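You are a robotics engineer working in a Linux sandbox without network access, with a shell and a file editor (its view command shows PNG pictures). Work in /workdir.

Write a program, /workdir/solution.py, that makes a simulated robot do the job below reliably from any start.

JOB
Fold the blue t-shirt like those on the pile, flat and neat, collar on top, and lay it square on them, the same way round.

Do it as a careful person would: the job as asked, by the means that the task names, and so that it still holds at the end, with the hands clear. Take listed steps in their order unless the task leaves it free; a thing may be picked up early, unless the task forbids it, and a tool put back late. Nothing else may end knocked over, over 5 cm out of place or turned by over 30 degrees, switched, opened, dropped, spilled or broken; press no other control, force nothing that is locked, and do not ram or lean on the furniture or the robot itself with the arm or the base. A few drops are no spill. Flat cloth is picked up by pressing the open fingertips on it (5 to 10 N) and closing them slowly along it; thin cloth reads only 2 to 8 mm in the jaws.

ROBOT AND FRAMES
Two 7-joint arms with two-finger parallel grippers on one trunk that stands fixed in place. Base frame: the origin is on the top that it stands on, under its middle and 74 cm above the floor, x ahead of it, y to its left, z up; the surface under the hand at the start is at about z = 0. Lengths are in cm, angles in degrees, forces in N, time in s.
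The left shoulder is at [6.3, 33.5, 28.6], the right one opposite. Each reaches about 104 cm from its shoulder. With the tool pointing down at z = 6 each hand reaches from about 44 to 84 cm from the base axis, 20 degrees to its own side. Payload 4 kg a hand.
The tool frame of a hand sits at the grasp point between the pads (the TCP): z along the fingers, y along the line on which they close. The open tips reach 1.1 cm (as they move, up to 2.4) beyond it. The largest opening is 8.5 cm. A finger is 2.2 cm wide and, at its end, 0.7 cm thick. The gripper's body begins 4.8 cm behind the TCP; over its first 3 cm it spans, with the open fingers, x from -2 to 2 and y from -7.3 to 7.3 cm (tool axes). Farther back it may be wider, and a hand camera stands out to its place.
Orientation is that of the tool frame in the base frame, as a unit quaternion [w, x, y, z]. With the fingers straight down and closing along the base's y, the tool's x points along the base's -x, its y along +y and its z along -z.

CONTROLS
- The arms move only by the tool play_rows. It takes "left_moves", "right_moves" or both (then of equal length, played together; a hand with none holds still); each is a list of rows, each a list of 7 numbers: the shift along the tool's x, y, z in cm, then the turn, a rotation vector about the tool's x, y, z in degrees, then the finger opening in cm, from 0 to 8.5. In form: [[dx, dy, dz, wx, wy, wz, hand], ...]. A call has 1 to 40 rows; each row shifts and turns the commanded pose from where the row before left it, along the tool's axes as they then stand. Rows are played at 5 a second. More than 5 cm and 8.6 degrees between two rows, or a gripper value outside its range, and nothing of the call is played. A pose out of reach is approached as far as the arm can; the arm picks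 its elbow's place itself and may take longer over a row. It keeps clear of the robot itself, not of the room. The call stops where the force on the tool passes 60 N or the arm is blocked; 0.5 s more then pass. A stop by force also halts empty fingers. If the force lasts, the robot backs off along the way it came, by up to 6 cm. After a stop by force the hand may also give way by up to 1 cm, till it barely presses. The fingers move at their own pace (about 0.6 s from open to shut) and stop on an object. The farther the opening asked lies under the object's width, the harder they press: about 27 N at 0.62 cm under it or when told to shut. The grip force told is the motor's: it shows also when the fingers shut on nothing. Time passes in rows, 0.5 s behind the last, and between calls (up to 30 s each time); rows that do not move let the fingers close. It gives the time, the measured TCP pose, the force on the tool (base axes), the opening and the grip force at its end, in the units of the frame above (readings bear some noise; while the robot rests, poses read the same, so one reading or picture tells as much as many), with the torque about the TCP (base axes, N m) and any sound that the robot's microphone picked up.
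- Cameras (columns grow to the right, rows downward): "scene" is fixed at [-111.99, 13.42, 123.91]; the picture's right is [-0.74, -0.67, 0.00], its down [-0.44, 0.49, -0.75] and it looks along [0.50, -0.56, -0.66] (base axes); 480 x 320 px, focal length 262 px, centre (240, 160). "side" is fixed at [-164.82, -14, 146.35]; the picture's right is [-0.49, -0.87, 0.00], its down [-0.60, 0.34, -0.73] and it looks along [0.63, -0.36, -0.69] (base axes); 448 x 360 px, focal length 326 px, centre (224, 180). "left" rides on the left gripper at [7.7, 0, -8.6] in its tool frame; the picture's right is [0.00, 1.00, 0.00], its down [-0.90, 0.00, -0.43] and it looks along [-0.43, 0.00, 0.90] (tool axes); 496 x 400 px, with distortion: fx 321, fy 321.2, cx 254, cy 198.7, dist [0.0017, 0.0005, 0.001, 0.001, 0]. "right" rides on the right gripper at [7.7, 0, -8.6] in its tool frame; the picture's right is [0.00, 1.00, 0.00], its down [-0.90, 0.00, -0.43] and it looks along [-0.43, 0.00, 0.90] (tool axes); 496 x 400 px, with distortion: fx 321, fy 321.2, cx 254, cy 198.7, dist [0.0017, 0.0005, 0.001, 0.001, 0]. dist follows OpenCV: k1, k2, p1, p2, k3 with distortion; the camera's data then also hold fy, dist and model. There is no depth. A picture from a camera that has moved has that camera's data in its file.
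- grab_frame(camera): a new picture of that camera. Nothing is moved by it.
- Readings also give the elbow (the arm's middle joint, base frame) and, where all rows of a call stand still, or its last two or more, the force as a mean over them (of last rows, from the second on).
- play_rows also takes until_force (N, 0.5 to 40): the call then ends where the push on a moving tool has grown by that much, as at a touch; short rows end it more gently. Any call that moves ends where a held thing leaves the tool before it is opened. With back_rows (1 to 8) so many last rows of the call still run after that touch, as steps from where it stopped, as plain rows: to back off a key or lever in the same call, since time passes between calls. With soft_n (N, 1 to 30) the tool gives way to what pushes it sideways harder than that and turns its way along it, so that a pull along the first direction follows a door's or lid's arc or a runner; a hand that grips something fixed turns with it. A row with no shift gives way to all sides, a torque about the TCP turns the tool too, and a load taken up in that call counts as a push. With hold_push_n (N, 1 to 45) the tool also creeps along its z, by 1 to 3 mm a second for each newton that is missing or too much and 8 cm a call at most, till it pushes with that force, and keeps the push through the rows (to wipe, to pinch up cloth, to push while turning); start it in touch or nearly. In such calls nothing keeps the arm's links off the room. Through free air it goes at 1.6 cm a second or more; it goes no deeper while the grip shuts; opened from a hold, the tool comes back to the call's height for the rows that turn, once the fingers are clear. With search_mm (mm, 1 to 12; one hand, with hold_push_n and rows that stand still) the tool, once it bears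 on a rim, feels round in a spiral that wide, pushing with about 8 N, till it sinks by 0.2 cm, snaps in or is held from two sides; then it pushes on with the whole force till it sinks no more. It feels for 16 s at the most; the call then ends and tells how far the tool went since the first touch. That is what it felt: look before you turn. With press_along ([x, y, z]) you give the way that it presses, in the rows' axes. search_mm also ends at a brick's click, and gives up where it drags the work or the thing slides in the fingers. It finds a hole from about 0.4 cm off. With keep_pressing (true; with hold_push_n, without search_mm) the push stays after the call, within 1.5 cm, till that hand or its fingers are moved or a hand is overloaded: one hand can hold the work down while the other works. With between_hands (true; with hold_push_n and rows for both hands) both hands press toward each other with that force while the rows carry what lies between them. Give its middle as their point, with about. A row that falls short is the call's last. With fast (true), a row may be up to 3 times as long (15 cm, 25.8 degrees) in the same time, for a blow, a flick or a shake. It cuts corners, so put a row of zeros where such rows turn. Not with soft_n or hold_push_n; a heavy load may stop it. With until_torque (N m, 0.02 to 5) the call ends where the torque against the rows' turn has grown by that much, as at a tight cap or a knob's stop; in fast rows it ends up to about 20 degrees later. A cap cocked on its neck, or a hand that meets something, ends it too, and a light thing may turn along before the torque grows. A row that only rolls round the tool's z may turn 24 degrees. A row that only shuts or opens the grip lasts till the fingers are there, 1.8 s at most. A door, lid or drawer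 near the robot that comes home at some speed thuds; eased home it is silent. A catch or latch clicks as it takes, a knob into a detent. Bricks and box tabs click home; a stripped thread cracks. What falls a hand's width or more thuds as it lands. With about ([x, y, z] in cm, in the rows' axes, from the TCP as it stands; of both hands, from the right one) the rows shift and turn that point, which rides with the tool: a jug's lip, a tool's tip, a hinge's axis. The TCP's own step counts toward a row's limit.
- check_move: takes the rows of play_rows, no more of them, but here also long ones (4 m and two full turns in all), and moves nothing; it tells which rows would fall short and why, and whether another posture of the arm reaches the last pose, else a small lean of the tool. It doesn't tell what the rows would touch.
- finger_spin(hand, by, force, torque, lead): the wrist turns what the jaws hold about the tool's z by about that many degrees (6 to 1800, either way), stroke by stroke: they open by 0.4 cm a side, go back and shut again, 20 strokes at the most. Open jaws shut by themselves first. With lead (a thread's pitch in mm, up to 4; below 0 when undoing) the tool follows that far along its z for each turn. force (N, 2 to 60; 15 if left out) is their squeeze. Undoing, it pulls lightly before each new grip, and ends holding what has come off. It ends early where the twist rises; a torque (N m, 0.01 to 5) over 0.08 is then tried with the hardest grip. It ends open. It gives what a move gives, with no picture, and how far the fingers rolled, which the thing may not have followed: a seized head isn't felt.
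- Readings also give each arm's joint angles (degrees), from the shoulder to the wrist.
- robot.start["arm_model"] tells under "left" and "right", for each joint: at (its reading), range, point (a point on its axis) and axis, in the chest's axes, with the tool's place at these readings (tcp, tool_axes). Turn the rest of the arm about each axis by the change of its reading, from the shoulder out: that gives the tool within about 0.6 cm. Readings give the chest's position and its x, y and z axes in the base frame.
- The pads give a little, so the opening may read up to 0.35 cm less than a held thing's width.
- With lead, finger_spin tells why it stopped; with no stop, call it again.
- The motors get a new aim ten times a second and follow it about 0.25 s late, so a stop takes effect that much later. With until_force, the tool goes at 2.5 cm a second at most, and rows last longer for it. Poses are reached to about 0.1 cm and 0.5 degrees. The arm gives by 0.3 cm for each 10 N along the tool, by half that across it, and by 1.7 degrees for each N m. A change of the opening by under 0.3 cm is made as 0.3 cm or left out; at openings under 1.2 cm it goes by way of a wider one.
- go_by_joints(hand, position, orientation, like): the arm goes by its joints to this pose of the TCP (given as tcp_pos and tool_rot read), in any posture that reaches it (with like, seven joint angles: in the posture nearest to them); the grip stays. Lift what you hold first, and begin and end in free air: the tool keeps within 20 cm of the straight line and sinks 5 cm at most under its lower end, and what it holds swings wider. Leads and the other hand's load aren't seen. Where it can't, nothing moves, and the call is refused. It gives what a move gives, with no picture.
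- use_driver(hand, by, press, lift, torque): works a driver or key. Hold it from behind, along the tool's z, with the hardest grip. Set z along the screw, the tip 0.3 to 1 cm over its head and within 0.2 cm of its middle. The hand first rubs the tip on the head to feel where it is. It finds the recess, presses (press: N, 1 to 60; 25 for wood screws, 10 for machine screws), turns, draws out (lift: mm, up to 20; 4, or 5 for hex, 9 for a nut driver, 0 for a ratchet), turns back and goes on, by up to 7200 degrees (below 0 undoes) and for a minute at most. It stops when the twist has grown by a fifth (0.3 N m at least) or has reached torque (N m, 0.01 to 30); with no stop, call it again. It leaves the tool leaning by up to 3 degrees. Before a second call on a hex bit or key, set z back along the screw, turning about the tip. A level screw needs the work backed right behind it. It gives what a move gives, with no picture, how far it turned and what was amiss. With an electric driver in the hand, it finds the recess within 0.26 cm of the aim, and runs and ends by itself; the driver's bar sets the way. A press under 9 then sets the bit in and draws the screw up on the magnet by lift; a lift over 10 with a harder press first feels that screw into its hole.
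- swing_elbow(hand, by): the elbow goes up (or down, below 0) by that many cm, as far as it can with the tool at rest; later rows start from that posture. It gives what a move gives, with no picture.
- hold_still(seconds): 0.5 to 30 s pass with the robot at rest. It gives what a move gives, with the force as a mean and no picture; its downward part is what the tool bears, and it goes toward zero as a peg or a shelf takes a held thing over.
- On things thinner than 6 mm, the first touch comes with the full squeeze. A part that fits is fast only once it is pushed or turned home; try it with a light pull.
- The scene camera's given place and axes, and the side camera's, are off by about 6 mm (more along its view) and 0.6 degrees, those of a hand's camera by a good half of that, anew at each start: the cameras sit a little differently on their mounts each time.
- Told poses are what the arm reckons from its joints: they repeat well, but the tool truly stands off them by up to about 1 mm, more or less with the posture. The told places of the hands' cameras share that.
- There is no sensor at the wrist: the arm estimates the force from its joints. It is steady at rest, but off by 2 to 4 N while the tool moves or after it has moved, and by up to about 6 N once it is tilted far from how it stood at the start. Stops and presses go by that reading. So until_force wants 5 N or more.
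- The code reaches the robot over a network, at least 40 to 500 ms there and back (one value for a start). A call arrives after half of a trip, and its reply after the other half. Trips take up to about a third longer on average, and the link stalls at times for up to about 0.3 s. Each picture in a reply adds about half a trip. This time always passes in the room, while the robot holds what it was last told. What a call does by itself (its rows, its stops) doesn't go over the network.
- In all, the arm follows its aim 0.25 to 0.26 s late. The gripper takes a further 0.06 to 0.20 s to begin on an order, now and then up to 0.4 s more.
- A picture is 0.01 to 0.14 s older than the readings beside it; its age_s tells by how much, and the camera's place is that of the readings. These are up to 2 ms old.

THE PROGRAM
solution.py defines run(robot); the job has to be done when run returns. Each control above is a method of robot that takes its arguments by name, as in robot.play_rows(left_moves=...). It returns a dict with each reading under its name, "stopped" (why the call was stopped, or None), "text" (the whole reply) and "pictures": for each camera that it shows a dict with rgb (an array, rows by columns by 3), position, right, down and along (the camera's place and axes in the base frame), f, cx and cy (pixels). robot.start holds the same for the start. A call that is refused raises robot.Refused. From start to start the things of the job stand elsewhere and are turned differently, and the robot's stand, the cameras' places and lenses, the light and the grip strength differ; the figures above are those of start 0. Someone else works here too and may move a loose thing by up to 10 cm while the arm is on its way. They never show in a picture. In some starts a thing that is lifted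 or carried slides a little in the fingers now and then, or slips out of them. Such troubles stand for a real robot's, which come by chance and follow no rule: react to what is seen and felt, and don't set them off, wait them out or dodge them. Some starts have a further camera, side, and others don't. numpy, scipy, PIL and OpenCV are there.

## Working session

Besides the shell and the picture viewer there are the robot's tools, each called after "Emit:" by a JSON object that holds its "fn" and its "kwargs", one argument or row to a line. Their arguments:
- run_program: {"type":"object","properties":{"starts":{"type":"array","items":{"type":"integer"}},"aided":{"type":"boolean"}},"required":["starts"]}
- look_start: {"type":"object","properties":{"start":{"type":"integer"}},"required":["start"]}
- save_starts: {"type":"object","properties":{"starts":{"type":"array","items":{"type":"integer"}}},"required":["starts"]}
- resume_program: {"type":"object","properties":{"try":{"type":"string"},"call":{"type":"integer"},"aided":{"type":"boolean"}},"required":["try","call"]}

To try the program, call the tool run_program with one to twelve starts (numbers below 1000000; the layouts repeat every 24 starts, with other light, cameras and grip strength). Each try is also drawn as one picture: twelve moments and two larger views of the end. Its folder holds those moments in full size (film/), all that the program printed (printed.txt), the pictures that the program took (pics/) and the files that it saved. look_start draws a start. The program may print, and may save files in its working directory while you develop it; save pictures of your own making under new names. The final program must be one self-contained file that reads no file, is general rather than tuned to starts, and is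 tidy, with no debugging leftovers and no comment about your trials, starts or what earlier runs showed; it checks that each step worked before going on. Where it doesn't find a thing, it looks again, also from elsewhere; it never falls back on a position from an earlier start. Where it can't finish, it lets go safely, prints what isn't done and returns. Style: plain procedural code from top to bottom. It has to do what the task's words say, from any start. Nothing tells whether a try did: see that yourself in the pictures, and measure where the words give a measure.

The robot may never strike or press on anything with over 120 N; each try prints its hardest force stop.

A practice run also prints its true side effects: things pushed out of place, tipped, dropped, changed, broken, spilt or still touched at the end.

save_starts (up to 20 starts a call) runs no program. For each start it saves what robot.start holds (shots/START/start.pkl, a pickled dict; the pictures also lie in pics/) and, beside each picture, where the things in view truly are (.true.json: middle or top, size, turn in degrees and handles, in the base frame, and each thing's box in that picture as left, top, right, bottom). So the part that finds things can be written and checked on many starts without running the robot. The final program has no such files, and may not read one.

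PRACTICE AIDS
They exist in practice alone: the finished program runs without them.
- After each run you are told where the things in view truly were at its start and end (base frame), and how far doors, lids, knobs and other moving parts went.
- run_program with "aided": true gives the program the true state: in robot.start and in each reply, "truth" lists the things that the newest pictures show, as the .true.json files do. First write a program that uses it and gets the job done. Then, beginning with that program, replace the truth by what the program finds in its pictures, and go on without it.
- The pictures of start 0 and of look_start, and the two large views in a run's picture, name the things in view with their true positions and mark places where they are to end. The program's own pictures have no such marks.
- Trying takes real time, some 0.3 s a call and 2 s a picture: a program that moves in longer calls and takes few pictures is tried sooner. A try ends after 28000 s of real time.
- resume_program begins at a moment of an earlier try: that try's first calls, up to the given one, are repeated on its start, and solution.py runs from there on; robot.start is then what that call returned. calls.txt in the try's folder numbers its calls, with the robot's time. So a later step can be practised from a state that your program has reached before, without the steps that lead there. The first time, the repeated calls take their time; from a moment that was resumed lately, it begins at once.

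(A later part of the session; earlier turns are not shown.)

```bash
cd /workdir && cat motion.py && cat job.py
```

```text
# ---------------------------------------------------------------- moving
# A pose is [x, y, z, lean x, lean y, yaw]: the fingers lean from straight down toward
# (lean x, lean y), in degrees, and the yaw is not wrapped, as the wrist has end stops.

def rotation(pose):
    pose = np.asarray(pose, float)
    lean = Rotation.from_rotvec(pose[..., [4, 3, 2]] * [1, -1, 0], degrees=True)
    spin = Rotation.from_rotvec(pose[..., [5, 5, 5]] * [0, 0, 1], degrees=True)
    return lean * spin * Rotation.from_euler("y", 180, degrees=True)


def other(hand):
    return HANDS[hand == "left"]


def note(reply):
    """Take over the readings of a reply."""
    for hand in HANDS:
        tcp = np.array(reply[hand + "_tcp_pos"], float)
        turn = Rotation.from_quat(np.roll(reply[hand + "_tool_rot"], -1))
        axis = turn.apply([0, 0, 1])
        lean = unit(axis[:2]) * np.degrees(np.arccos(np.clip(-axis[2], -1, 1)))
        yaw = heading((Rotation.from_rotvec([-lean[1], lean[0], 0], degrees=True) * turn).apply([-1, 0, 0]))
        if hand in state["pose"]:
            expected = state["pose"][hand][5]
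        else:
            last_joint = reply[hand + "_joint angles"][6] * (1 if hand == "right" else -1)
            expected = heading(tcp - HAND_LENGTH * axis - SHOULDER[hand]) + 180 + last_joint
        state["pose"][hand] = np.r_[tcp, lean, expected + wrap(yaw - expected)]
        state["opening"][hand] = reply[hand + "_opening"]
    state["reply"] = reply
    return reply


def arm_joints(hand, poses):
    """Elbow and wrist of an arm that keeps its elbow up, the tool's axes, and the wrist's distance."""
    axes = rotation(poses).as_matrix()
    wrist = poses[:, :3] - HAND_LENGTH * axes[:, :, 2]
    span = np.linalg.norm(wrist - SHOULDER[hand], axis=1, keepdims=True)
    out = (wrist - SHOULDER[hand]) / span
    up = units(UP - out * out[:, 2:])
    held = np.clip(span, 11, UPPER_ARM + FOREARM - 0.1)
    ahead = (UPPER_ARM ** 2 - FOREARM ** 2 + held ** 2) / (2 * held)
    elbow = SHOULDER[hand] + out * ahead + up * np.sqrt(np.maximum(UPPER_ARM ** 2 - ahead ** 2, 0))
    return elbow, wrist, axes, span[:, 0]


def arm_points(hand, poses):
    """Points along the arm, from the shoulder to the gripper's body, and last the camera."""
    elbow, wrist, axes, _ = arm_joints(hand, poses)
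    shoulder, palm = np.broadcast_to(SHOULDER[hand], elbow.shape), poses[:, :3] - 7 * axes[:, :, 2]
    links = ((shoulder, elbow, 6), (elbow, wrist, 5), (wrist, palm, 4))
    points = [a + (b - a) * (i + 1) / n for a, b, n in links for i in range(n)]
    return np.stack(points + [poses[:, :3] + axes @ CAMERA_IN_TOOL], 1)


def wrist_angles(hand, poses):
    """The arm's bearing, how far the wrist bends, and how far it and its last joint are twisted."""
    elbow, wrist, axes, _ = arm_joints(hand, poses)
    out = wrist - SHOULDER[hand]
    forearm, side = units(wrist - elbow), units(np.cross(UP, out))
    local = np.stack([np.cross(side, forearm), side, forearm], 1) @ axes
    bend = np.degrees(np.arccos(np.clip(local[:, 2, 2], -1, 1)))
    swing = np.degrees(np.arctan2(local[:, 1, 2], local[:, 0, 2]))
    swing = np.where(np.abs(swing) > 110, wrap(swing + 180), swing) * np.minimum(bend / 30, 1)
    twist = np.degrees(np.arctan2(local[:, 0, 1] - local[:, 1, 0], -local[:, 0, 0] - local[:, 1, 1]))
    bearing = np.degrees(np.arctan2(out[:, 1], out[:, 0]))
    rough = 180 + bearing - poses[:, 5]
    twist = rough + wrap(twist - rough)
    return bearing, bend, twist, twist - swing


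def strain(hand, poses, beside=None, room=0.0):
    """How near each pose takes the arm to its limits, the wall, the table, the mast and the other arm."""
    def over(x):
        return np.maximum(x, 0) ** 2

    _, wrist, _, span = arm_joints(hand, poses)
    bearing, bend, twist, last_joint = wrist_angles(hand, poses)
    points = arm_points(hand, poses)
    cost = 0.3 * over(span - 68) + 6 * over(span - 72) + 4 * over(28.5 - span) + 0.3 * over(bend - 106)
    cost += over(19 - np.linalg.norm((wrist - SHOULDER[hand])[:, :2], axis=1))
    cost += 0.2 * over(np.maximum(np.abs(twist), np.abs(last_joint)) - 150) + 0.02 * over(np.abs(bearing) - 120)
    cost += 3 * over(9 - from_wall(points[:, :-1]).min(1)) + 3 * over(6 - from_wall(points[:, -1]))
    cost += 3 * over(np.minimum(poses[:, 2] + 3, 9) - points[:, -1, 2]) + over(12 - wrist[:, 2])
    cost += 2 * over(12.5 - np.linalg.norm(points[..., :2], axis=-1).min(1))
    cost += 2 * over(13 - cdist(points[:, -4:].reshape(-1, 3), SHOULDER[hand] + COLUMN).reshape(len(poses), -1).min(1))
    rival, girth = SHOULDER[other(hand)] + COLUMN, np.full(len(COLUMN), GIRTH[0])
    if beside is not None:
        rival, girth = np.vstack([rival, arm_points(other(hand), beside[None])[0]]), np.r_[girth, GIRTH + room]
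    gaps = (cdist(points.reshape(-1, 3), rival) - girth).min(1).reshape(len(poses), -1) - GIRTH
    return cost + over(-gaps.min(1))


def grid(*ranges):
    return [a.ravel() for a in np.meshgrid(*[np.asarray(r, float) for r in ranges])]


def level_pose(hand, tip, yaws, beside=None, twist=0.0):
    """The least strained pose with both fingertips level at a point, with the wrist twisted about so far."""
    yaw, size = grid(yaws, np.arange(-55, 56, 2.5))
    poses = np.c_[np.zeros((len(yaw), 3)), (size * direction(yaw)).T, yaw]
    poses[:, :3] = tip - tip_of(poses)
    cost = strain(hand, poses, beside) + 0.003 * size ** 2 + 0.0004 * (wrist_angles(hand, poses)[2] - twist) ** 2
    return poses[cost.argmin()]


def ridge_poses(hand, xy, line):
    """Poses, with their costs, whose fingertips rest level on both sides of a line."""
    yaw, size = grid(heading(line) + np.arange(-360, 541, 180), np.arange(-54, 55, 9))
    poses = np.c_[np.zeros((len(yaw), 3)), (size * direction(yaw)).T, yaw]
    poses[:, :3] = np.r_[xy[:2], 0] - tip_of(poses)
    costs = strain(hand, poses) + 0.003 * size ** 2 + 0.0002 * wrist_angles(hand, poses)[2] ** 2
    best = costs.argsort()[:14]
    return poses[best], costs[best]


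def clashes(lefts, rights):
    """The strain from each other's nearness, for each left pose with each right one."""
    return np.array([strain("left", lefts, pose) - strain("left", lefts) for pose in rights]).T


def best_pair(left, right, extra=0.0):
    """The cheapest pair from the poses, with their costs, of both hands, and its cost."""
    costs = left[1][:, None] + right[1] + clashes(left[0], right[0]) + extra
    i, j = np.unravel_index(costs.argmin(), costs.shape)
    return {"left": left[0][i], "right": right[0][j]}, costs[i, j]


def ridge_pair(left, right):
    return best_pair(ridge_poses("left", left, left - right), ridge_poses("right", right, left - right))


def view_pose(hand, xy, height, yaws=None, beside=None):
    """The least strained pose whose camera looks steeply down on a point of the table."""
    yaw, size, slant = grid(np.arange(-120, 420, 15) if yaws is None else yaws,
                            np.arange(-50, 31, 5), np.arange(-15, 16, 7.5))
    poses = np.c_[np.zeros((len(yaw), 3)), (size * direction(yaw) + slant * direction(yaw + 90)).T, yaw]
    sight = rotation(poses).apply(SIGHT_IN_TOOL)
    poses[:, :3] = np.r_[xy, 0] - height * sight - rotation(poses).apply(CAMERA_IN_TOOL)
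    cost = strain(hand, poses, beside) + 40 * (1 + sight[:, 2]) + 0.0001 * (yaw - state["pose"][hand][5]) ** 2
    return poses[cost.argmin()]


def moved(pose, shift):
    return pose + np.r_[shift, 0, 0, 0]


def tip_of(pose):
    return pose[..., :3] + TIP * rotation(pose).apply([0, 0, 1])


def smoothest(hand, choices, beside):
    """One pose from each set of (poses, costs), so that strain and change of pose are least."""
    before, total, links = state["pose"][hand][None], np.zeros(1), []
    for (poses, cost), rival in zip(choices, beside):
        step = cdist(poses * CHANGE, before * CHANGE, "sqeuclidean") + total
        links.append(step.argmin(1))
        total, before = step.min(1) + cost + strain(hand, poses, rival), poses
    index, way = total.argmin(), []
    for (poses, _), link in zip(choices[::-1], links[::-1]):
        way.insert(0, poses[index])
        index = link[index]
    return way


def plan(choices):
    """Ways for one hand or both, clear of each other."""
    count = len(next(iter(choices.values())))
    ways = {hand: [None if hand in choices else state["pose"][hand]] * count for hand in HANDS}
    for hand in ("left", "right", "left") if len(choices) == 2 else choices:
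        ways[hand] = smoothest(hand, choices[hand], ways[other(hand)])
    log_plan(ways, choices)  # dbg
    return {hand: ways[hand] for hand in choices}


def raise_elbow(hand):
    """Undo a drift of the upper arm about its own axis, where the hand has room for it."""
    reply, pose = state["reply"], state["pose"][hand]
    angles = list(reply[hand + "_joint angles"])
    if abs(angles[2]) > 75 and pose[2] > 13 and from_wall(pose) > 18:
        bearing = wrist_angles(hand, pose[None])[0][0]
        angles[:3] = float(bearing if hand == "right" else -bearing), abs(angles[1]), 0.0
        try:
            note(state["robot"].go_by_joints(hand=hand, position=reply[hand + "_tcp_pos"],
                                             orientation=reply[hand + "_tool_rot"], like=angles))
        except state["robot"].Refused:
            note(state["robot"].swing_elbow(hand=hand, by=15))
            log("refused")  # dbg
        log("elbow")  # dbg


def go(goals, gap=None):
    """Take free hands to poses, on an arc about their shoulders."""
    count = 2 + int(max(np.linalg.norm((goal - state["pose"][hand]) * [1, 1, 1, 0.3, 0.3, 0.2])
                        for hand, goal in goals.items()) / 9)
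    choices = {}
    for hand, goal in goals.items():
        start, shoulder = state["pose"][hand], SHOULDER[hand][:2]
        radii = [np.linalg.norm(pose[:2] - shoulder) for pose in (start, goal)]
        bearings = [heading(pose[:2] - shoulder) for pose in (start, goal)]
        farther, higher, lean_x, lean_y = grid([-8, 0, 8], [0, 8], np.arange(-45, 46, 15), np.arange(-45, 46, 15))
        choices[hand] = []
        for share in np.arange(1, count) / count:
            out = direction(np.interp(share, [0, 1], bearings))
            pose = np.r_[shoulder + np.interp(share, [0, 1], radii) * out, (start + share * (goal - start))[2:]]
            pose[2] = max(pose[2], min(SAFE_HEIGHT, start[2] + 9 * count * share, goal[2] + 9 * count * (1 - share)))
            detour = np.c_[np.outer(farther, out), higher, lean_x, lean_y, 0 * higher]
            choices[hand].append((pose + detour, 0.2 * ((detour * CHANGE) ** 2).sum(1)))
        choices[hand].append((goal[None], 0.0))
    travel(plan(choices), None if gap is None else {hand: gap for hand in goals}, 10.0)
    for hand in goals:
        raise_elbow(hand)


def steps_through(ways, pace):
    """Cut the hands' ways, given by equally many poses, into poses one row apart."""
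    at_now = {hand: state["pose"][hand] for hand in ways}
    steps = {hand: [] for hand in ways}
    for leg in zip(*ways.values()):
        goal = dict(zip(ways, leg))
        changes = [goal[hand] - at_now[hand] for hand in ways]
        count = int(np.ceil(max(max(np.linalg.norm(c[:3]) / pace, np.linalg.norm(c[3:5]) / 9.0,
                                    abs(c[5]) / 15.0, 0.01) for c in changes)))
        for hand, change in zip(ways, changes):
            steps[hand] += [at_now[hand] + change * (i + 1) / count for i in range(count)]
        at_now = goal
    return steps


def play(steps, grips=None, **options):
    """Play poses one row apart; grips holds an opening, or one for each row, for a hand."""
    count = len(next(iter(steps.values())))
    grips = {hand: np.broadcast_to((grips or {}).get(hand, state["grip"][hand]), count) for hand in steps}
    for first in range(0, count, 40):
        moves = {}
        for hand, poses in steps.items():
            rows, before = [], state["pose"][hand]
            for pose, grip in zip(poses[first:first + 40], grips[hand][first:first + 40]):
                back = rotation(before).inv()
                rows.append([*back.apply(pose[:3] - before[:3]).tolist(),
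                             *(back * rotation(pose)).as_rotvec(degrees=True).tolist(), float(grip)])
                before = pose
            moves[hand + "_moves"] = rows
            state["grip"][hand] = rows[-1][6]
            state["pose"][hand] = before
        reply = note(state["robot"].play_rows(**moves, **(options or {"fast": True})))
        log("play")  # dbg
        if reply["stopped"] and "until_force" not in options:
            raise Trouble("a move was stopped: %s" % reply["stopped"])


def travel(ways, grips=None, pace=5.0):
    play(steps_through(ways, pace), grips)


def wait(seconds):
    note(state["robot"].hold_still(seconds=seconds))
    log("wait")  # dbg


def prepared(hand, reply):
    """A hand's picture with the table turned grey, and a mask of what the robot itself leaves free."""
    cam = dict(reply["pictures"][hand])
    white = state["white"].setdefault(hand, table_colour(cam["rgb"]))
    cam["rgb"] = np.clip(cam["rgb"] * (140 / white), 0, 255).astype(np.uint8)
    cam["position"] = np.asarray(cam["position"], float)
    free = np.zeros(cam["rgb"].shape[:2], np.uint8)
    free[2:-2, 2:-2] = 1
    pose, half = state["pose"][hand], state["opening"][hand] / 2
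    end = TIP + 0.1 - 0.07 * half ** 2
    for side in (-1, 1):
        finger = [(x, side * y, z) for x in (-1.3, 1.3)
                  for y, z in ((half - 0.3, end), (half + 1.2, end), (half - 0.3, -4.5), (half + 4.2, -4.5))]
        corners = project(cam, pose[:3] + rotation(pose).apply(finger))
        cv2.fillConvexPoly(free, cv2.convexHull(corners.astype(np.int32)), 0)
    links = [(np.zeros(3), 100 * UP, 3.0)]
    for arm in HANDS:
        elbow, at_now = np.array(state["reply"][arm + "_elbow"]), state["pose"][arm]
        links += [(SHOULDER[arm] * [1, 1, 0], SHOULDER[arm], 5.5), (SHOULDER[arm], elbow, 6.0)]
        if arm != hand:
            wrist, palm, camera = at_now[:3] + rotation(at_now).apply(
                [[0, 0, -HAND_LENGTH], [0, 0, -7], CAMERA_IN_TOOL])
            links += [(elbow, wrist, 6.0), (wrist, palm, 6.0), (palm, camera, 4.0), (palm, at_now[:3], 4.0)]
    for start, stop, radius in links:
        points = np.linspace(start, stop, 25)
        for (u, v), depth in zip(project(cam, points), (points - cam["position"]) @ cam["along"]):
            if depth > 8:
                cv2.circle(free, (int(u), int(v)), int(cam["f"] * radius / depth), 0, -1)
    cam["free"] = free
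    return cam


def picture(hand):
    cam = prepared(hand, state["robot"].grab_frame(camera=hand))
    keep(cam)  # dbg
    return cam


def touch_height(pose):
    """Height of the TCP over a surface on which the fingertips rest."""
    lean = np.radians(np.linalg.norm(pose[3:5]))
    return TIP * np.cos(lean) + 1.0 * np.sin(lean)


def pinch(poses, gap=4.0, surface=0.0, drift=None):
    """Come down on the cloth with open fingers and gather it; a hand may drift as it closes."""
< truncated lines 310-439 >
..."left": spot(left, 36), "right": spot(right, 44)})
        found = find_prints(top_view(cams, spot(-45, 35), 85, 3.0))
        for frame, cloth in sorted(found, key=lambda item: item[1].sum()):
            close = look({"right": frame[0]}, 54.0)
            state["pile"] = pile_in(close, frame[0], 35, 3.0)
            if state["pile"]:
                anchor(place(state["pile"]["frame"], 0, state["pile"]["length"] / 2))  # dbg
                touch = level_pose("right", np.r_[state["pile"]["sun"], 12], [state["pose"]["right"][5]])
                go({"right": touch}, 0.0)
                play(steps_through({"right": [moved(touch, [0, 0, -11.5])]}, 0.5), until_force=6)
                state["top"] = state["pose"]["right"][2] - touch_height(touch)
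                travel({"right": [touch]})
                state["pile"] = pile_in(close, frame[0], 35, state["top"]) or state["pile"]
                show("pile", state["pile"], state["top"])  # dbg
                return cams + close
    raise Trouble("the pile was not found")


def corners_in(cams, near, half):
    view = top_view(cams, near, half, 0.2)
    return [corner for cloth in unfolded_cloth(view) for corner in square_corners(*outline(view, cloth))]


def locate_hem(cams):
    """The hem's two corners, for the left hand the one on the right and the other way round."""
    view = top_view(cams, spot(-30, 35), 85, 2.0)
    pieces = unfolded_cloth(view)
    near = view["xy"][pieces[0]].mean(0) if pieces else spot(0, 35)
    for along, out, height in ((0, 3, 54), (-10, 8, 48), (10, 8, 48), (0, -8, 54)):
        cam = look({"left": near + spot(along, out) - spot(0, 0)}, height)
        corners = corners_in(cam, near, 45)
        show("corners", [(c["tip"], c["flaw"]) for c in corners])  # dbg
        pairs = [(a, b) for a in corners for b in corners if 24 < along_wall(b["tip"] - a["tip"])
                 and np.linalg.norm(b["tip"] - a["tip"]) < 52]
        if pairs:
            return dict(zip(HANDS, min(pairs, key=lambda pair: pair[0]["flaw"] + pair[1]["flaw"])))
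    raise Trouble("the hem's corners were not found")


def holds(hand):
    return 0.1 < state["opening"][hand] < 1.8


def corner_grasp(hand, corner, beside):
    """A grasp just inside a corner, from which the wrist can turn half way round."""
    tip = np.r_[corner["tip"] + 2.8 * (corner["back"] + corner["ahead"]), 0]
    return level_pose(hand, tip, np.arange(-120, 400, 10), beside, 100.0)


def take_corner(hand, corner):
    for _ in range(4):
        beside = state["pose"][other(hand)]
        grasp = corner_grasp(hand, corner, beside)
        go({hand: level_pose(hand, tip_of(grasp) + 13 * UP, [grasp[5]], beside)}, 8.5)
        seen = corners_in([picture(hand)], corner["tip"], 25)
        if not seen:
            seen = corners_in(look({hand: corner["tip"]}, 42.0), corner["tip"], 25)
            corner = min(seen, key=lambda c: np.linalg.norm(c["tip"] - corner["tip"]), default=corner)
            continue
        before, corner = corner, min(seen, key=lambda c: np.linalg.norm(c["tip"] - corner["tip"]))
        show("corner", corner["tip"], before["tip"])  # dbg
        if np.linalg.norm(corner["tip"] - before["tip"]) < 3:
            grasp[:2] += corner["tip"] - before["tip"]
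            pinch({hand: grasp})
            if holds(hand):
                return grasp
            let_go([hand])
    raise Trouble("a corner of the hem was not picked up")


def easiest(hand, choice, beside=None, room=0.0):
    """The least strained of some poses with their costs, and its whole cost."""
    costs = strain(hand, choice[0], beside, room) + choice[1]
    return choice[0][costs.argmin()], costs.min()


def lay_place():
    """Where along the wall the shirt can be spread out, clear of the pile and of the robot."""
    def cost(along):
        clash = sum(max(0.0, 31 - abs(along_wall(foot) - along)) ** 2
                    for foot in (np.zeros(2), *SHOULDER.values()) if from_wall(foot) < 54)
        for hand, x in (("left", 21.5), ("right", -21.5)):
            upright = np.r_[0, 0, 0, 0, 0, heading(spot(along + x, 47) - SHOULDER[hand][:2]) + 180]
            poses, leaning = loose(spot(along + x, 47, 3), upright, 0, LEVEL)
            clash += (strain(hand, poses) + 6 * leaning).min()
        clash += sum(ridge_pair(spot(along + x, 16), spot(along + x, 38))[1] for x in (-14, 14))
        return clash + 0.3 * max(0.0, first + 42 - along) ** 2 + 0.15 * along

    first = along_wall(state["pile"]["sun"])
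    return min(first + np.arange(24, 70, 2.0), key=cost)


def spread_out(hem):
    """Take the hem's corners crosswise, turn the shirt round, hang it out and lay it on its back."""
    pile = state["pile"]
    go({"right": view_pose("right", pile["sun"] - 8 * left_of(state["wall"][0]), 54.0)})
    grasps = {"left": take_corner("left", hem["left"])}
    pivot = hem["right"]["tip"]
    arm = grasps["left"][:2] - pivot
    wanted = moved(corner_grasp("right", hem["right"], None), [0, 0, 10])
    waits = []
    for turn in range(15, 91, 15):
        tip = np.r_[pivot + 0.85 * np.linalg.norm(arm) * direction(heading(arm) + turn), 11 + turn / 10]
        waits.append(loose(tip, grasps["left"], turn, LEVEL))
        if easiest("left", waits[-1], wanted, 3.0)[1] < 3:
            break
    show("wait", turn)  # dbg
    waits[-1] = (waits[-1][0], waits[-1][1] + strain("left", waits[-1][0], wanted, 3.0))
    travel(plan({"left": [(moved(state["pose"]["left"], [0, 0, 4])[None], 0.0)] + waits}))
    grasps["right"] = take_corner("right", hem["right"])

    centre = lay_place()
    show("centre", spot(centre, 0))  # dbg
    left, right = tips()
    bearing = heading(state["wall"][0]) + wrap(heading(left - right) - heading(state["wall"][0]))
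    stations = [(left + 4 * UP, right + 10 * UP, LEVEL)]
    for share in np.arange(1, 7) / 6:
        middle = spot(centre, 22) + (1 - share) ** 2 * ((left + right)[:2] / 2 - spot(centre, 22))
        half = (15 + 4 * share) * direction(bearing + share * (heading(left_of(state["wall"][0])) - bearing))
        height = 14 + 44 * share
        stations.append((np.r_[middle + half, height], np.r_[middle - half, height], LEVEL))

    def level(out, height):
        return spot(centre + span / 2, out, height), spot(centre - span / 2, out, height), LEVEL

    span = 38.0
    carry(grasps, stations + [level(14, 76)], 5.0, loose)
    span = stretch(9.0) - 0.5
    film()  # dbg
    carry(grasps, [level(*point) for point in ((6, 72), (5, 66), (44, 26), (45, 18), (45, 4))], 4.0, loose)
    let_go()
    return centre


def survey(near, z=0.6):
    """Look down on the shirt with the right hand: its print's frame, and its rim with what is truly rim."""
    for along, out in ((0, 0), (-8, 5), (8, 5)):
        aside = np.r_[spot(max(along_wall(near), along_wall(state["pile"]["sun"]) + 20) + 30, 22, 38), 0, 0, 0]
        aside[5] = heading(aside[:2] - SHOULDER["left"][:2]) + 180
        yaws = heading(state["wall"][0]) + np.array([-180, 0, 180, 360])
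        go({"left": aside, "right": view_pose("right", near + spot(along, out) - spot(0, 0), 56.0, yaws, aside)}, 8.5)
        view = top_view([picture("right")], near, 45, z)
        prints = sorted(find_prints(view), key=lambda found: np.linalg.norm(found[0][0] - near))
        if prints and np.linalg.norm(prints[0][0][0] - near) < 20:
            return prints[0][0], *outline(view, prints[0][1])
    raise Trouble("the shirt's print was not found")


def shirt_frame(near):
    """The frame at the collar of the shirt on the table, and its rim in that frame."""
    frame, rim, real = survey(near)
    rim = rim[real & ~on_pile(rim, 2.5)]
    collar = collar_height(*local(frame, rim).T)
    show("shirt", frame, collar)  # dbg
    if collar is None:
        raise Trouble("the shirt's collar was not found")
    state["sun"] = max(-collar, state.get("sun", 0.0))
    frame = (place(frame, 0, -state["sun"]), frame[1])
    return frame, local(frame, rim)


def side_edge(rim, side, top, bottom):
    x = side * rim[(side * rim[:, 0] > 9) & (rim[:, 1] > top) & (rim[:, 1] < bottom), 0]
    return np.median(x) if len(x) > 4 else None


def end_edge(rim):
    return np.median(rim[(np.abs(rim[:, 0]) < 11) & (rim[:, 1] > 25), 1])


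def take_fold(left, right):
    """Pinch a ridge along the line through two points of the cloth."""
    grasps = ridge_pair(left, right)[0]
    go({hand: moved(grasps[hand], [0, 0, 9]) for hand in HANDS}, 4.0)
    pinch(grasps)
    return grasps


def fold_hem_under(frame, rim):
    line = state["pile"]["length"] + 1.7
    left, right = (min(side_edge(rim, side, line - 7, line) or 23.0, 24.0) - 2.7 for side in (1, -1))
    show("sides", left, right)  # dbg
    middle, span = (left - right) / 2, left + right

    def level(y, height, lean=0):
        return (place(frame, middle + span / 2, y, height), place(frame, middle - span / 2, y, height),
                -lean * frame[1])

    grasps = take_fold(place(frame, left, line), place(frame, -right, line))
    carry(grasps, [level(line - 1.5, 4), level(line - 12.5, 17), level(10, 31), level(6, 40)])
    span = stretch(9.0) - 0.5
    film()  # dbg
    back = 5.0 - from_wall(frame[0])
    carry(grasps, [level(back, 38.5), level(back + 3, 34), level(back + line / 2 + 2, line / 2),
                   level(back + line - 1, 5, 20), level(back + line + 2.5, 1, 30)], 3.5)
    let_go()
    return place(frame, 0, back + 20)


def lay_by_shoulders(frame, rim):
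    line = state["pile"]["length"] + 1.7
    drop = np.mean([np.median(rim[(np.abs(rim[:, 0] - x) < 1) & (rim[:, 1] < 14), 1]) for x in (15.5, -15.5)]) + 2.7
    span = 31.0

    def level(y, height, lean=0):
        return place(frame, span / 2, y, height), place(frame, -span / 2, y, height), lean * frame[1]

    grasps = take_fold(place(frame, 15.5, drop), place(frame, -15.5, drop))
    carry(grasps, [level(drop + 1.5, 4), level(20, 20), level(16, 50), level(10, 64)], 5.0)
    span = stretch(9.0) - 0.5
    film()  # dbg
    back = 7.0 - from_wall(frame[0])
    carry(grasps, [level(back + 3, 62), level(back + 6, 57), level(back + line + 1, line - drop - 1.5),
                   level(back + drop + 4, 5, 30), level(back + drop - 0.5, 1, 40)], 4.0)
    let_go()
    return place(frame, 0, back + 20)


def fold_side_under(frame, rim, side):
    half = state["pile"]["width"] / 2
    ends = (half + 0.6, 10.5), (half + 1.4, end_edge(rim) - 4)
    show("length", end_edge(rim))  # dbg

    def level(inward, height, lean=0):
        return (*[place(frame, side * (x - inward), y + 0.02 * (y - 20), height) for x, y in ends],
                lean * side * left_of(frame[1]))

    grasps = take_fold(*[place(frame, side * x, y) for x, y in ends])
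    carry(grasps, [level(2, 4), level(9, 14), level(V.lift - 3, V.lift)])
    film()  # dbg
    carry(grasps, [level(V.lift - 6, V.lift - 3), level(8, 10), level(2.5, 4, 20), level(0.3, 1.3, 30)], 3.0)
    let_go()


def lay_on_pile(frame, rim):
    pile, top = state["pile"], state["top"]
    length = end_edge(rim)
    left, right = (side_edge(rim, side, 12, length - 4) for side in (1, -1))
    show("package", length, left, right, [side_edge(rim, s, a, b) for a, b in ((8, 14), (length - 9, length - 3)) for s in (1, -1)])  # dbg
    frame = (place(frame, (left - right) / 2, 0), frame[1])
    row, half = length - 2.6, (left + right) / 2 - 3.8
    goal = (pile["length"] + length) / 2 - 2.6
    turn = wrap(heading(pile["frame"][1]) - heading(frame[1]))

    def here(y, height):
        return place(frame, half, y, height), place(frame, -half, y, height), LEVEL

    def there(y, height, lean=0):
        return (place(pile["frame"], half + 0.3, y, height), place(pile["frame"], -half - 0.3, y, height),
                -lean * pile["frame"][1])

    options = []
    for short in np.arange(V.short, 22, 2.5):
        choices, endings = [], []
        for hand, start, stop in zip(HANDS, here(row, 0), there(goal - short, top + 1.5)):
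            poses, costs = ridge_poses(hand, start, left_of(frame[1]))
            ends = [easiest(hand, hinged(stop, grasp, turn, LEVEL)) for grasp in poses]
            choices.append((poses, costs + [cost for _, cost in ends]))
            endings.append(np.array([pose for pose, _ in ends]))
        options.append((*best_pair(*choices, clashes(*endings) + 0.7 * short), short))
    grasps, _, short = min(options, key=lambda option: option[1])
    show("short", short, _, [g[3:].round().tolist() for g in grasps.values()])  # dbg
    go({hand: moved(grasps[hand], [0, 0, 9]) for hand in HANDS}, 4.0)
    pinch(grasps)
    end = goal - short
    if V.hang:
        carry(grasps, [here(row - 1.5, 4), here(row - 14, 19), here(8, 33), here(8, row + 8), there(end - row - 1, top + row + 4)])
        wait(1.0)
        film("scene", "side")  # dbg
        start = end - row - 1
    else:
        carry(grasps, [here(row - 1.5, 4), here(row - 8, 14), here(row - 14, 22)])
        start = local(pile["frame"], place(frame, 0, row - 14))[1]
        carry(grasps, [there(start, 22)])
        film("scene", "side")  # dbg
    if V.hang:
        carry(grasps, [there(start, top + row + 1), there(start + 5, top + row - 4), there(end - 4, top + 6, 10), there(end, top + 1.5, 15)], 3.0)
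    else:
        carry(grasps, [there(end - 10, top + 10), there(end - 4, top + 6, 10), there(end, top + 1.5, 15)], 3.0)
    let_go()
    return length, (left - right) / 2, short


def slide_home(length, middle, short):
    pile, top = state["pile"], state["top"]
    frame, _, _ = survey(place(pile["frame"], 0, 17 - short / 2), top + 1)
    frame = (place(frame, middle, -state["sun"]), frame[1])
    start, stop = place(frame, 0, length - 3.2), place(pile["frame"], 0, (pile["length"] + length) / 2 - 3.2)
    show("slide", frame, start, stop)  # dbg
    grasp = ridge_poses("right", start, left_of(frame[1]))[0][0]
    go({"right": moved(grasp, [0, 0, top + 9])}, 4.0)
    pinch({"right": grasp}, 4.0, top)
    held = state["pose"]["right"]
    travel({"right": [moved(held, [0, 0, 1.5]), moved(held, np.r_[stop - start, 1.5]), moved(held, np.r_[stop - start, 0.5])]}, None, 1.5)
    let_go(["right"])


@guarded  # dbg
def run(robot):
    pick_variant(robot)  # dbg
    state.update(robot=robot, pose={}, opening={}, white={}, grip={hand: 8.5 for hand in HANDS})
    note(robot.start)
    cams = locate_pile(locate_wall())
    truth_table(robot)  # dbg
    hem = locate_hem(cams)
    centre = spread_out(hem)
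    frame, rim = shirt_frame(spot(centre, 20))
    near = (fold_hem_under if V.half == 1 else lay_by_shoulders)(frame, rim)
    for side in (1, -1):
        frame, rim = shirt_frame(near - 3 * frame[1])
        fold_side_under(frame, rim, side)
        near = place(frame, 0, 20)
    frame, rim = shirt_frame(near - 3 * frame[1])
    slide_home(*lay_on_pile(frame, rim))
    show("end", survey(place(state["pile"]["frame"], 0, 15), state["top"] + 1)[0])  # dbg
    film("scene", "side")  # dbg
```

```bash
cd /workdir && sed -n 305,392p motion.py && sed -n 1,50p job.py && cat dbg.py var.py mk.sh dry.py
```

```text
    return TIP * np.cos(lean) + 1.0 * np.sin(lean)


def pinch(poses, gap=4.0, surface=0.0, drift=None):
    """Come down on the cloth with open fingers and gather it; a hand may drift as it closes."""
    low = {hand: np.r_[pose[:2], surface + touch_height(pose), pose[3:]] for hand, pose in poses.items()}
    steps = steps_through({hand: [moved(pose, [0, 0, 2.5])] for hand, pose in low.items()}, 5.0)
    coming = len(next(iter(steps.values())))
    heights = [1.0, 0.3, -0.1, -0.12, -0.1, -0.06, -0.02, 0.02, 0.09]
    shut = np.array([0, 0, 0, 0, 0.2, 0.4, 0.6, 0.8, 1])
    for hand, pose in low.items():
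        way = (drift or {}).get(hand, np.zeros(2))
        steps[hand] += [moved(pose, np.r_[way * s, h]) for s, h in zip(shut, heights)]
    play(steps, {hand: gap * (1 - np.r_[np.zeros(coming), shut]) for hand in poses})
    wait(0.5)


def pose_of(position, turn, near_yaw):
    """Poses from rotations, with the yaw nearest to the given one."""
    axis = turn.apply([0, 0, 1])
    size = np.degrees(np.arccos(np.clip(-axis[..., 2:], -1, 1)))
    lean = axis[..., :2] / np.maximum(np.linalg.norm(axis[..., :2], axis=-1, keepdims=True), 1e-9) * size
    upright = Rotation.from_rotvec(lean[..., [1, 0, 0]] * [-1, 1, 0], degrees=True) * turn
    side = upright.apply([-1, 0, 0])
    yaw = near_yaw + wrap(np.degrees(np.arctan2(side[..., 1], side[..., 0])) - near_yaw)
    return np.concatenate([position, lean, yaw[..., None]], -1)


def hinged(tip, grasp, turn, toward):
    """Poses, with their costs, of a hand that holds a fold; the fold is a hinge for it."""
    hinge, skew, twist = grid(np.arange(-102, 103, 6), np.arange(-30, 31, 10), np.arange(-24, 25, 12))
    turns = (Rotation.from_rotvec(np.outer(turn + twist, UP), degrees=True)
             * Rotation.from_rotvec(np.outer(hinge, np.r_[direction(grasp[5]), 0]), degrees=True)
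             * rotation(grasp) * Rotation.from_rotvec(np.outer(skew, [0, 1, 0]), degrees=True))
    wanted = toward @ direction(grasp[5] + turn + 90)
    return (pose_of(tip - TIP * turns.apply([0, 0, 1]), turns, grasp[5] + turn),
            0.001 * (hinge - wanted) ** 2 + 0.02 * skew ** 2 + 0.02 * twist ** 2)


def loose(tip, grasp, turn, toward):
    """Poses, with their costs, of a hand that holds a corner, which bends any way."""
    lean_x, lean_y, twist = grid(*[np.arange(-75, 76, 15)] * 3)
    poses = np.c_[np.zeros((len(twist), 3)), lean_x, lean_y, grasp[5] + turn + twist]
    poses[:, :3] = tip - tip_of(poses)
    cost = 0.0005 * ((lean_x - toward[0]) ** 2 + (lean_y - toward[1]) ** 2 + twist ** 2)
    allowed = np.hypot(lean_x, lean_y) < 85
    return poses[allowed], cost[allowed]


def carry(grasps, stations, pace=4.0, holding=hinged):
    """Take cloth held at two places through stations of (left tip, right tip, wanted lean)."""
    before = np.r_[tip_of(state["pose"]["left"]), tip_of(state["pose"]["right"]), 0, 0]
    first = heading(grasps["left"][:2] - grasps["right"][:2])
    turn = np.mean([state["pose"][hand][5] - grasps[hand][5] for hand in HANDS])
    choices = {hand: [] for hand in HANDS}
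    for station in map(np.concatenate, stations):
        count = int(np.linalg.norm((station - before)[:6].reshape(2, 3), axis=1).max() / (2 * pace)) + 1
        for left, right, toward in (np.split(s, [3, 6]) for s in np.linspace(before, station, count + 1)[1:]):
            turn += wrap(heading(left - right) - first - turn)
            choices["left"].append(holding(left, grasps["left"], turn, toward))
            choices["right"].append(holding(right, grasps["right"], turn, toward))
        before = station
    travel(plan(choices), None, pace)


def tips():
    return [tip_of(state["pose"][hand]) for hand in HANDS]


def stretch(most):
    """Draw the hands apart till the cloth between them is taut, and tell how far apart they then are."""
    line = unit(np.subtract(*tips()))
    play({hand: [moved(state["pose"][hand], side * shift * line) for shift in np.arange(0.25, most / 2, 0.25)]
          for hand, side in zip(HANDS, (1, -1))}, until_force=V.taut)
    show("stretch", np.linalg.norm(np.subtract(*tips())), [np.dot(state["reply"][h + "_ft_force"], line) for h in HANDS])  # dbg
    return np.linalg.norm(np.subtract(*tips()))


def let_go(hands=HANDS, gap=3.0, rise=10.0):
    """Open, then draw back along the fingers and up."""
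    steps = {}
    for hand in hands:
        pose = state["pose"][hand]
        away = unit(np.array([0, 0, 0.7]) - rotation(pose).apply([0, 0, 1]))
        steps[hand] = [moved(pose, away * rise * share) for share in (0, 0, 0, 0.15, 0.5, 1)]
    play(steps, {hand: gap for hand in hands})




# ---------------------------------------------------------------- the job

def look(targets, height=52.0):
    """Bring hand cameras over points of the table and take their pictures."""
    goals = dict(state["pose"])
    for hand, xy in targets.items():
        waits = other(hand) in targets and goals[other(hand)] is state["pose"][other(hand)]
        goals[hand] = view_pose(hand, xy, height, None, None if waits else goals[other(hand)])
    go({hand: goals[hand] for hand in targets}, 8.5)
    return [picture(hand) for hand in targets]


def locate_wall():
    cams = [prepared(hand, state["reply"]) for hand in HANDS]
    for shift, lean in ((8, 0), (6, 20), (0, 20)):
        state["wall"] = find_wall(cams)
        if state["wall"]:
            return cams
        travel({hand: [state["pose"][hand] + [-shift, 0, shift, lean, 0, 0]] for hand in HANDS})
        cams += [picture(hand) for hand in HANDS]
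    raise Trouble("the wall behind the table was not found")


def pile_in(cams, near, half, top):
    view = top_view(cams, near, half, top - 0.8)
    shapes = [folded_shape(view, *found) for found in find_prints(view)]
    return min(filter(None, shapes), key=lambda shape: np.linalg.norm(shape["sun"] - near), default=None)


def on_pile(xy, margin):
    pile = state["pile"]
    offset = np.abs(local(pile["frame"], xy) - [0, pile["length"] / 2])
    return (offset < np.array([pile["width"], pile["length"]]) / 2 + margin).all(-1)


def unfolded_cloth(view):
    """The pieces of blue cloth that lie on the table apart from the pile."""
    out = from_wall(view["xy"])
    return blobs(view["blue"] & ~on_pile(view["xy"], 2.0) & (out > 0) & (out < TABLE_DEPTH), 60)


def locate_pile(cams):
    """Search along the table for the pile, measure it from above and feel its height."""
    for left, right in ((-35, -75), (-10, -50), (15, -100)):
        cams += look({"left": spot(left, 36), "right": spot(right, 44)})
        found = find_prints(top_view(cams, spot(-45, 35), 85, 3.0))
        for frame, cloth in sorted(found, key=lambda item: item[1].sum()):
            close = look({"right": frame[0]}, 54.0)


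import time, builtins, traceback, sys
LOGF = [None]
def print(*a, **k):
    if os.environ.get('FAKE'): return builtins.print(*a)
    if LOGF[0] is None: LOGF[0] = open('log.txt', 'w')
    builtins.print(*a, file=LOGF[0], flush=True)
def guarded(f):
    def g(robot):
        try: f(robot)
        except Exception as e:
            print(traceback.format_exc()); builtins.print('EXC', repr(e)[:150])
    return g
T0 = time.time()
TB = {}
def table(ang, D, pile):
    n = direction(ang); t = left_of(n)
    TB.update(n=n, t=t, D=D, u0=np.array(pile[:2]) @ t, ang=ang); state['wall'] = (n, D)
def T(u, w, z=None):
    p = TB['t'] * (u + TB['u0']) + TB['n'] * (TB['D'] - w)
    return p if z is None else np.r_[p, z]
def UW(p):
    p = np.array(p, float)
    if not TB: return p[:3].round(1).tolist()
    return np.r_[p[:2] @ TB['t'] - TB['u0'], TB['D'] - p[:2] @ TB['n'], p[2:3]].round(1).tolist()
def log(tag):
    r = state['reply']
    print(f"[{time.time()-T0:.0f}s t={r.get('t')}] {tag}", r['stopped'] or '', *[f"{h[0]}:{UW(r[h+'_tcp_pos'])} {state['pose'][h][3:].round().astype(int).tolist()} Fz{r[h+'_ft_force'][2]} o{r[h+'_opening']}" for h in HANDS], *[f'{k}: {v}' for k, v in r.items() if 'reach' in k or 'sound' in k or 'short' in k or 'clear' in k], flush=True)
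    print('      J', *[f"{np.round(r[h+'_joint angles']).astype(int).tolist()} dE{np.linalg.norm(arm_joints(h,state['pose'][h][None])[0][0]-r[h+'_elbow']):.0f} c{strain(h,state['pose'][h][None],state['pose'][other(h)])[0]:.0f}" for h in HANDS])
def log_truth(r):
    for t in r.get('truth', []):
        if t['name'] == 'blue t-shirt':
            s = f"   own {[UW(c) for c in t['own_corners']]} neck {UW(t['neck'])} open {t['lies_open']} top {t['top_z']}"
            if s != state.get('tr'): print(s); state['tr'] = s
def begin(robot):
    state.update(robot=robot, pose={}, opening={}, grip={}, white={})
    note(robot.start)
    state['grip'] = {h: (0.0 if state['opening'][h] < 1.5 else min(8.5, state['opening'][h])) for h in HANDS}
def snap(*cams):
    for c in cams:
        try: picture(c)
        except state['robot'].Refused: pass
def hold(s):
    note(state['robot'].hold_still(seconds=s)); log('hold')

def log_plan(ways, choices):
    for h in choices:
        c = [strain(h, p[None], q)[0] for p, q in zip(ways[h], ways[other(h)])]
        if max(c) > 8 or VERBOSE: print('   plan', h, np.round(c).astype(int).tolist(), 'worst', UW(ways[h][int(np.argmax(c))]), ways[h][int(np.argmax(c))][3:].round())
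VERBOSE = False

import pickle, os
NK = [0]
def keep(cam):
    NK[0] += 1
    pickle.dump((cam, dict(state['pose']), state.get('wall')), open(f'cam{NK[0]:02d}.pkl', 'wb'))
    print('   cam', NK[0])
def truth_table(robot):
    tr = robot.start.get('truth')
    if not tr: return
    pile = max((t for t in tr if t['name'].startswith('folded')), key=lambda t: t['centre'][2], default=None)
    if pile: print('   true pile', UW(pile['centre']), pile['yaw'] + 90 - TB['ang'])
def anchor(xy):
    w = state['wall']; table(heading(w[0]), w[1], xy); state['wall'] = w
    print('   R', UW(SHOULDER['right']), 'pole', UW([0, 0]), 'L', UW(SHOULDER['left']))
def film(*cams):
    for c in cams or ('scene',):
        try: log_truth(state['robot'].grab_frame(camera=c))
        except state['robot'].Refused: pass
def show(tag, *xs):
    def f(x):
        if isinstance(x, dict): return {k: f(v) for k, v in x.items() if k not in ('cloth', 'view')}
        if isinstance(x, tuple) and len(x) == 2 and np.shape(x[0]) == np.shape(x[1]) == (2,): return ('F', UW(x[0]), round(float(wrap(heading(-x[1]) - heading(state['wall'][0]))), 1))
        if isinstance(x, (list, tuple)): return [f(v) for v in x]
        if isinstance(x, np.ndarray): return UW(x) if x.ndim == 1 else x.round(1).tolist()
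        return round(float(x), 2) if isinstance(x, (float, np.floating)) else x
    print('   *', tag, *[f(x) for x in xs], flush=True)
# var.py "defaults" 29:"half=2" 30:"..."  -> opt.py, solution.py
import sys,pickle,os,numpy as np
D=eval('dict(%s)'%sys.argv[1]);T={}
for a in sys.argv[2:]:
    s,v=a.split(':',1);p=pickle.load(open(f'shots/{s}/start.pkl','rb'))['pictures']['scene']['position']
    T[tuple(np.round(p,1).tolist())]=eval('dict(%s)'%v)
open('opt.py','w').write(f'''
class V: pass
def pick_variant(robot):
    d = dict({D!r}); d.update({T!r}.get(tuple(np.round(robot.start['pictures']['scene']['position'], 1).tolist()), {{}}))
    for k, v in d.items(): setattr(V, k, v)
    print('variant', d, os.getcwd())
''')
os.system('./mk.sh opt.py job.py')
#!/bin/bash
cat core.py motion.py dbg.py "$@" > solution.py && python3 -c "import ast;ast.parse(open('solution.py').read())"
# kinematic dry run with perception replaced by the truth: dry.py [-v] N...
import os,sys;os.environ['FAKE']='1'
import numpy as np,solution as S,fake,time
from util import *
V='-v' in sys.argv
if not V:
    S.log=lambda tag:None
S.keep=lambda c:None
for n in [int(a) for a in sys.argv[1:] if a!='-v']:
    print('=====',n,'AB'[int(LAY[n%24]['a']>20)]);S.TB.clear();S.state.clear();f=fake.Fake(n);t0=time.time()
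    tr=f.start['truth'];sh=[t for t in tr if t['name']=='blue t-shirt'][0];P=LAY[n%24]['pile'];c=np.array(P['centre'][:2]);d=-S.direction(P['yaw']+90)
    A,B=[np.array(q[:2]) for q in sh['own_corners'][:2]]
    S.find_prints=lambda v:[((c+1.5*d,d),np.ones(1))]
    S.pile_in=lambda *a:{'frame':(c-17.4*d,d),'sun':c+1.5*d,'width':27.2,'length':35.1}
    e=S.unit(B-A);m=-S.left_of(e)
    K=[{'tip':A,'back':e,'ahead':-m,'flaw':.3},{'tip':B,'back':-e,'ahead':m,'flaw':.3}]
    S.corners_in=lambda *a:K
    S.unfolded_cloth=lambda v:[np.linalg.norm(v['xy']-sh['centre'][:2],axis=-1)<10]
    real=S.__dict__.setdefault('_sv',S.survey);cnt=[0]
    def sv(near,z=0.6):
        old=S.find_prints;n_=S.state['wall'][0];fr=(near+(0 if z>2 else 3)*-n_,-n_);cnt[0]+=1
        S.find_prints=lambda v:[(fr,None)];o=S.outline
        hw=23 if cnt[0]<4 else 14
        P=[(x,17) for x in np.arange(-hw,hw,.25)]+[(s*hw,y) for s in(1,-1) for y in np.arange(-14,17,.25)]+[(x,-19+max(0,abs(x)-7)*.4) for x in np.arange(-hw,hw,.25)]
        S.outline=lambda *a:(np.array([S.place(fr,*p) for p in P]),np.ones(len(P),bool))
        try: return real(near,z)
        finally: S.find_prints=old;S.outline=o
    S.survey=sv
    pr=f.play_rows
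    def play(**k):
        if 'until_force' in k:
            k.pop('until_force')
            for h in k: k[h]=k[h][:16 if len(k)==1 else 8 if len(k[h])>0 and S.state['pose']['left'][2]>70 else 1]
        return pr(**k)
    f.play_rows=play
    S.run(f);print('sim t',round(f.t),'cpu',round(time.time()-t0))
```

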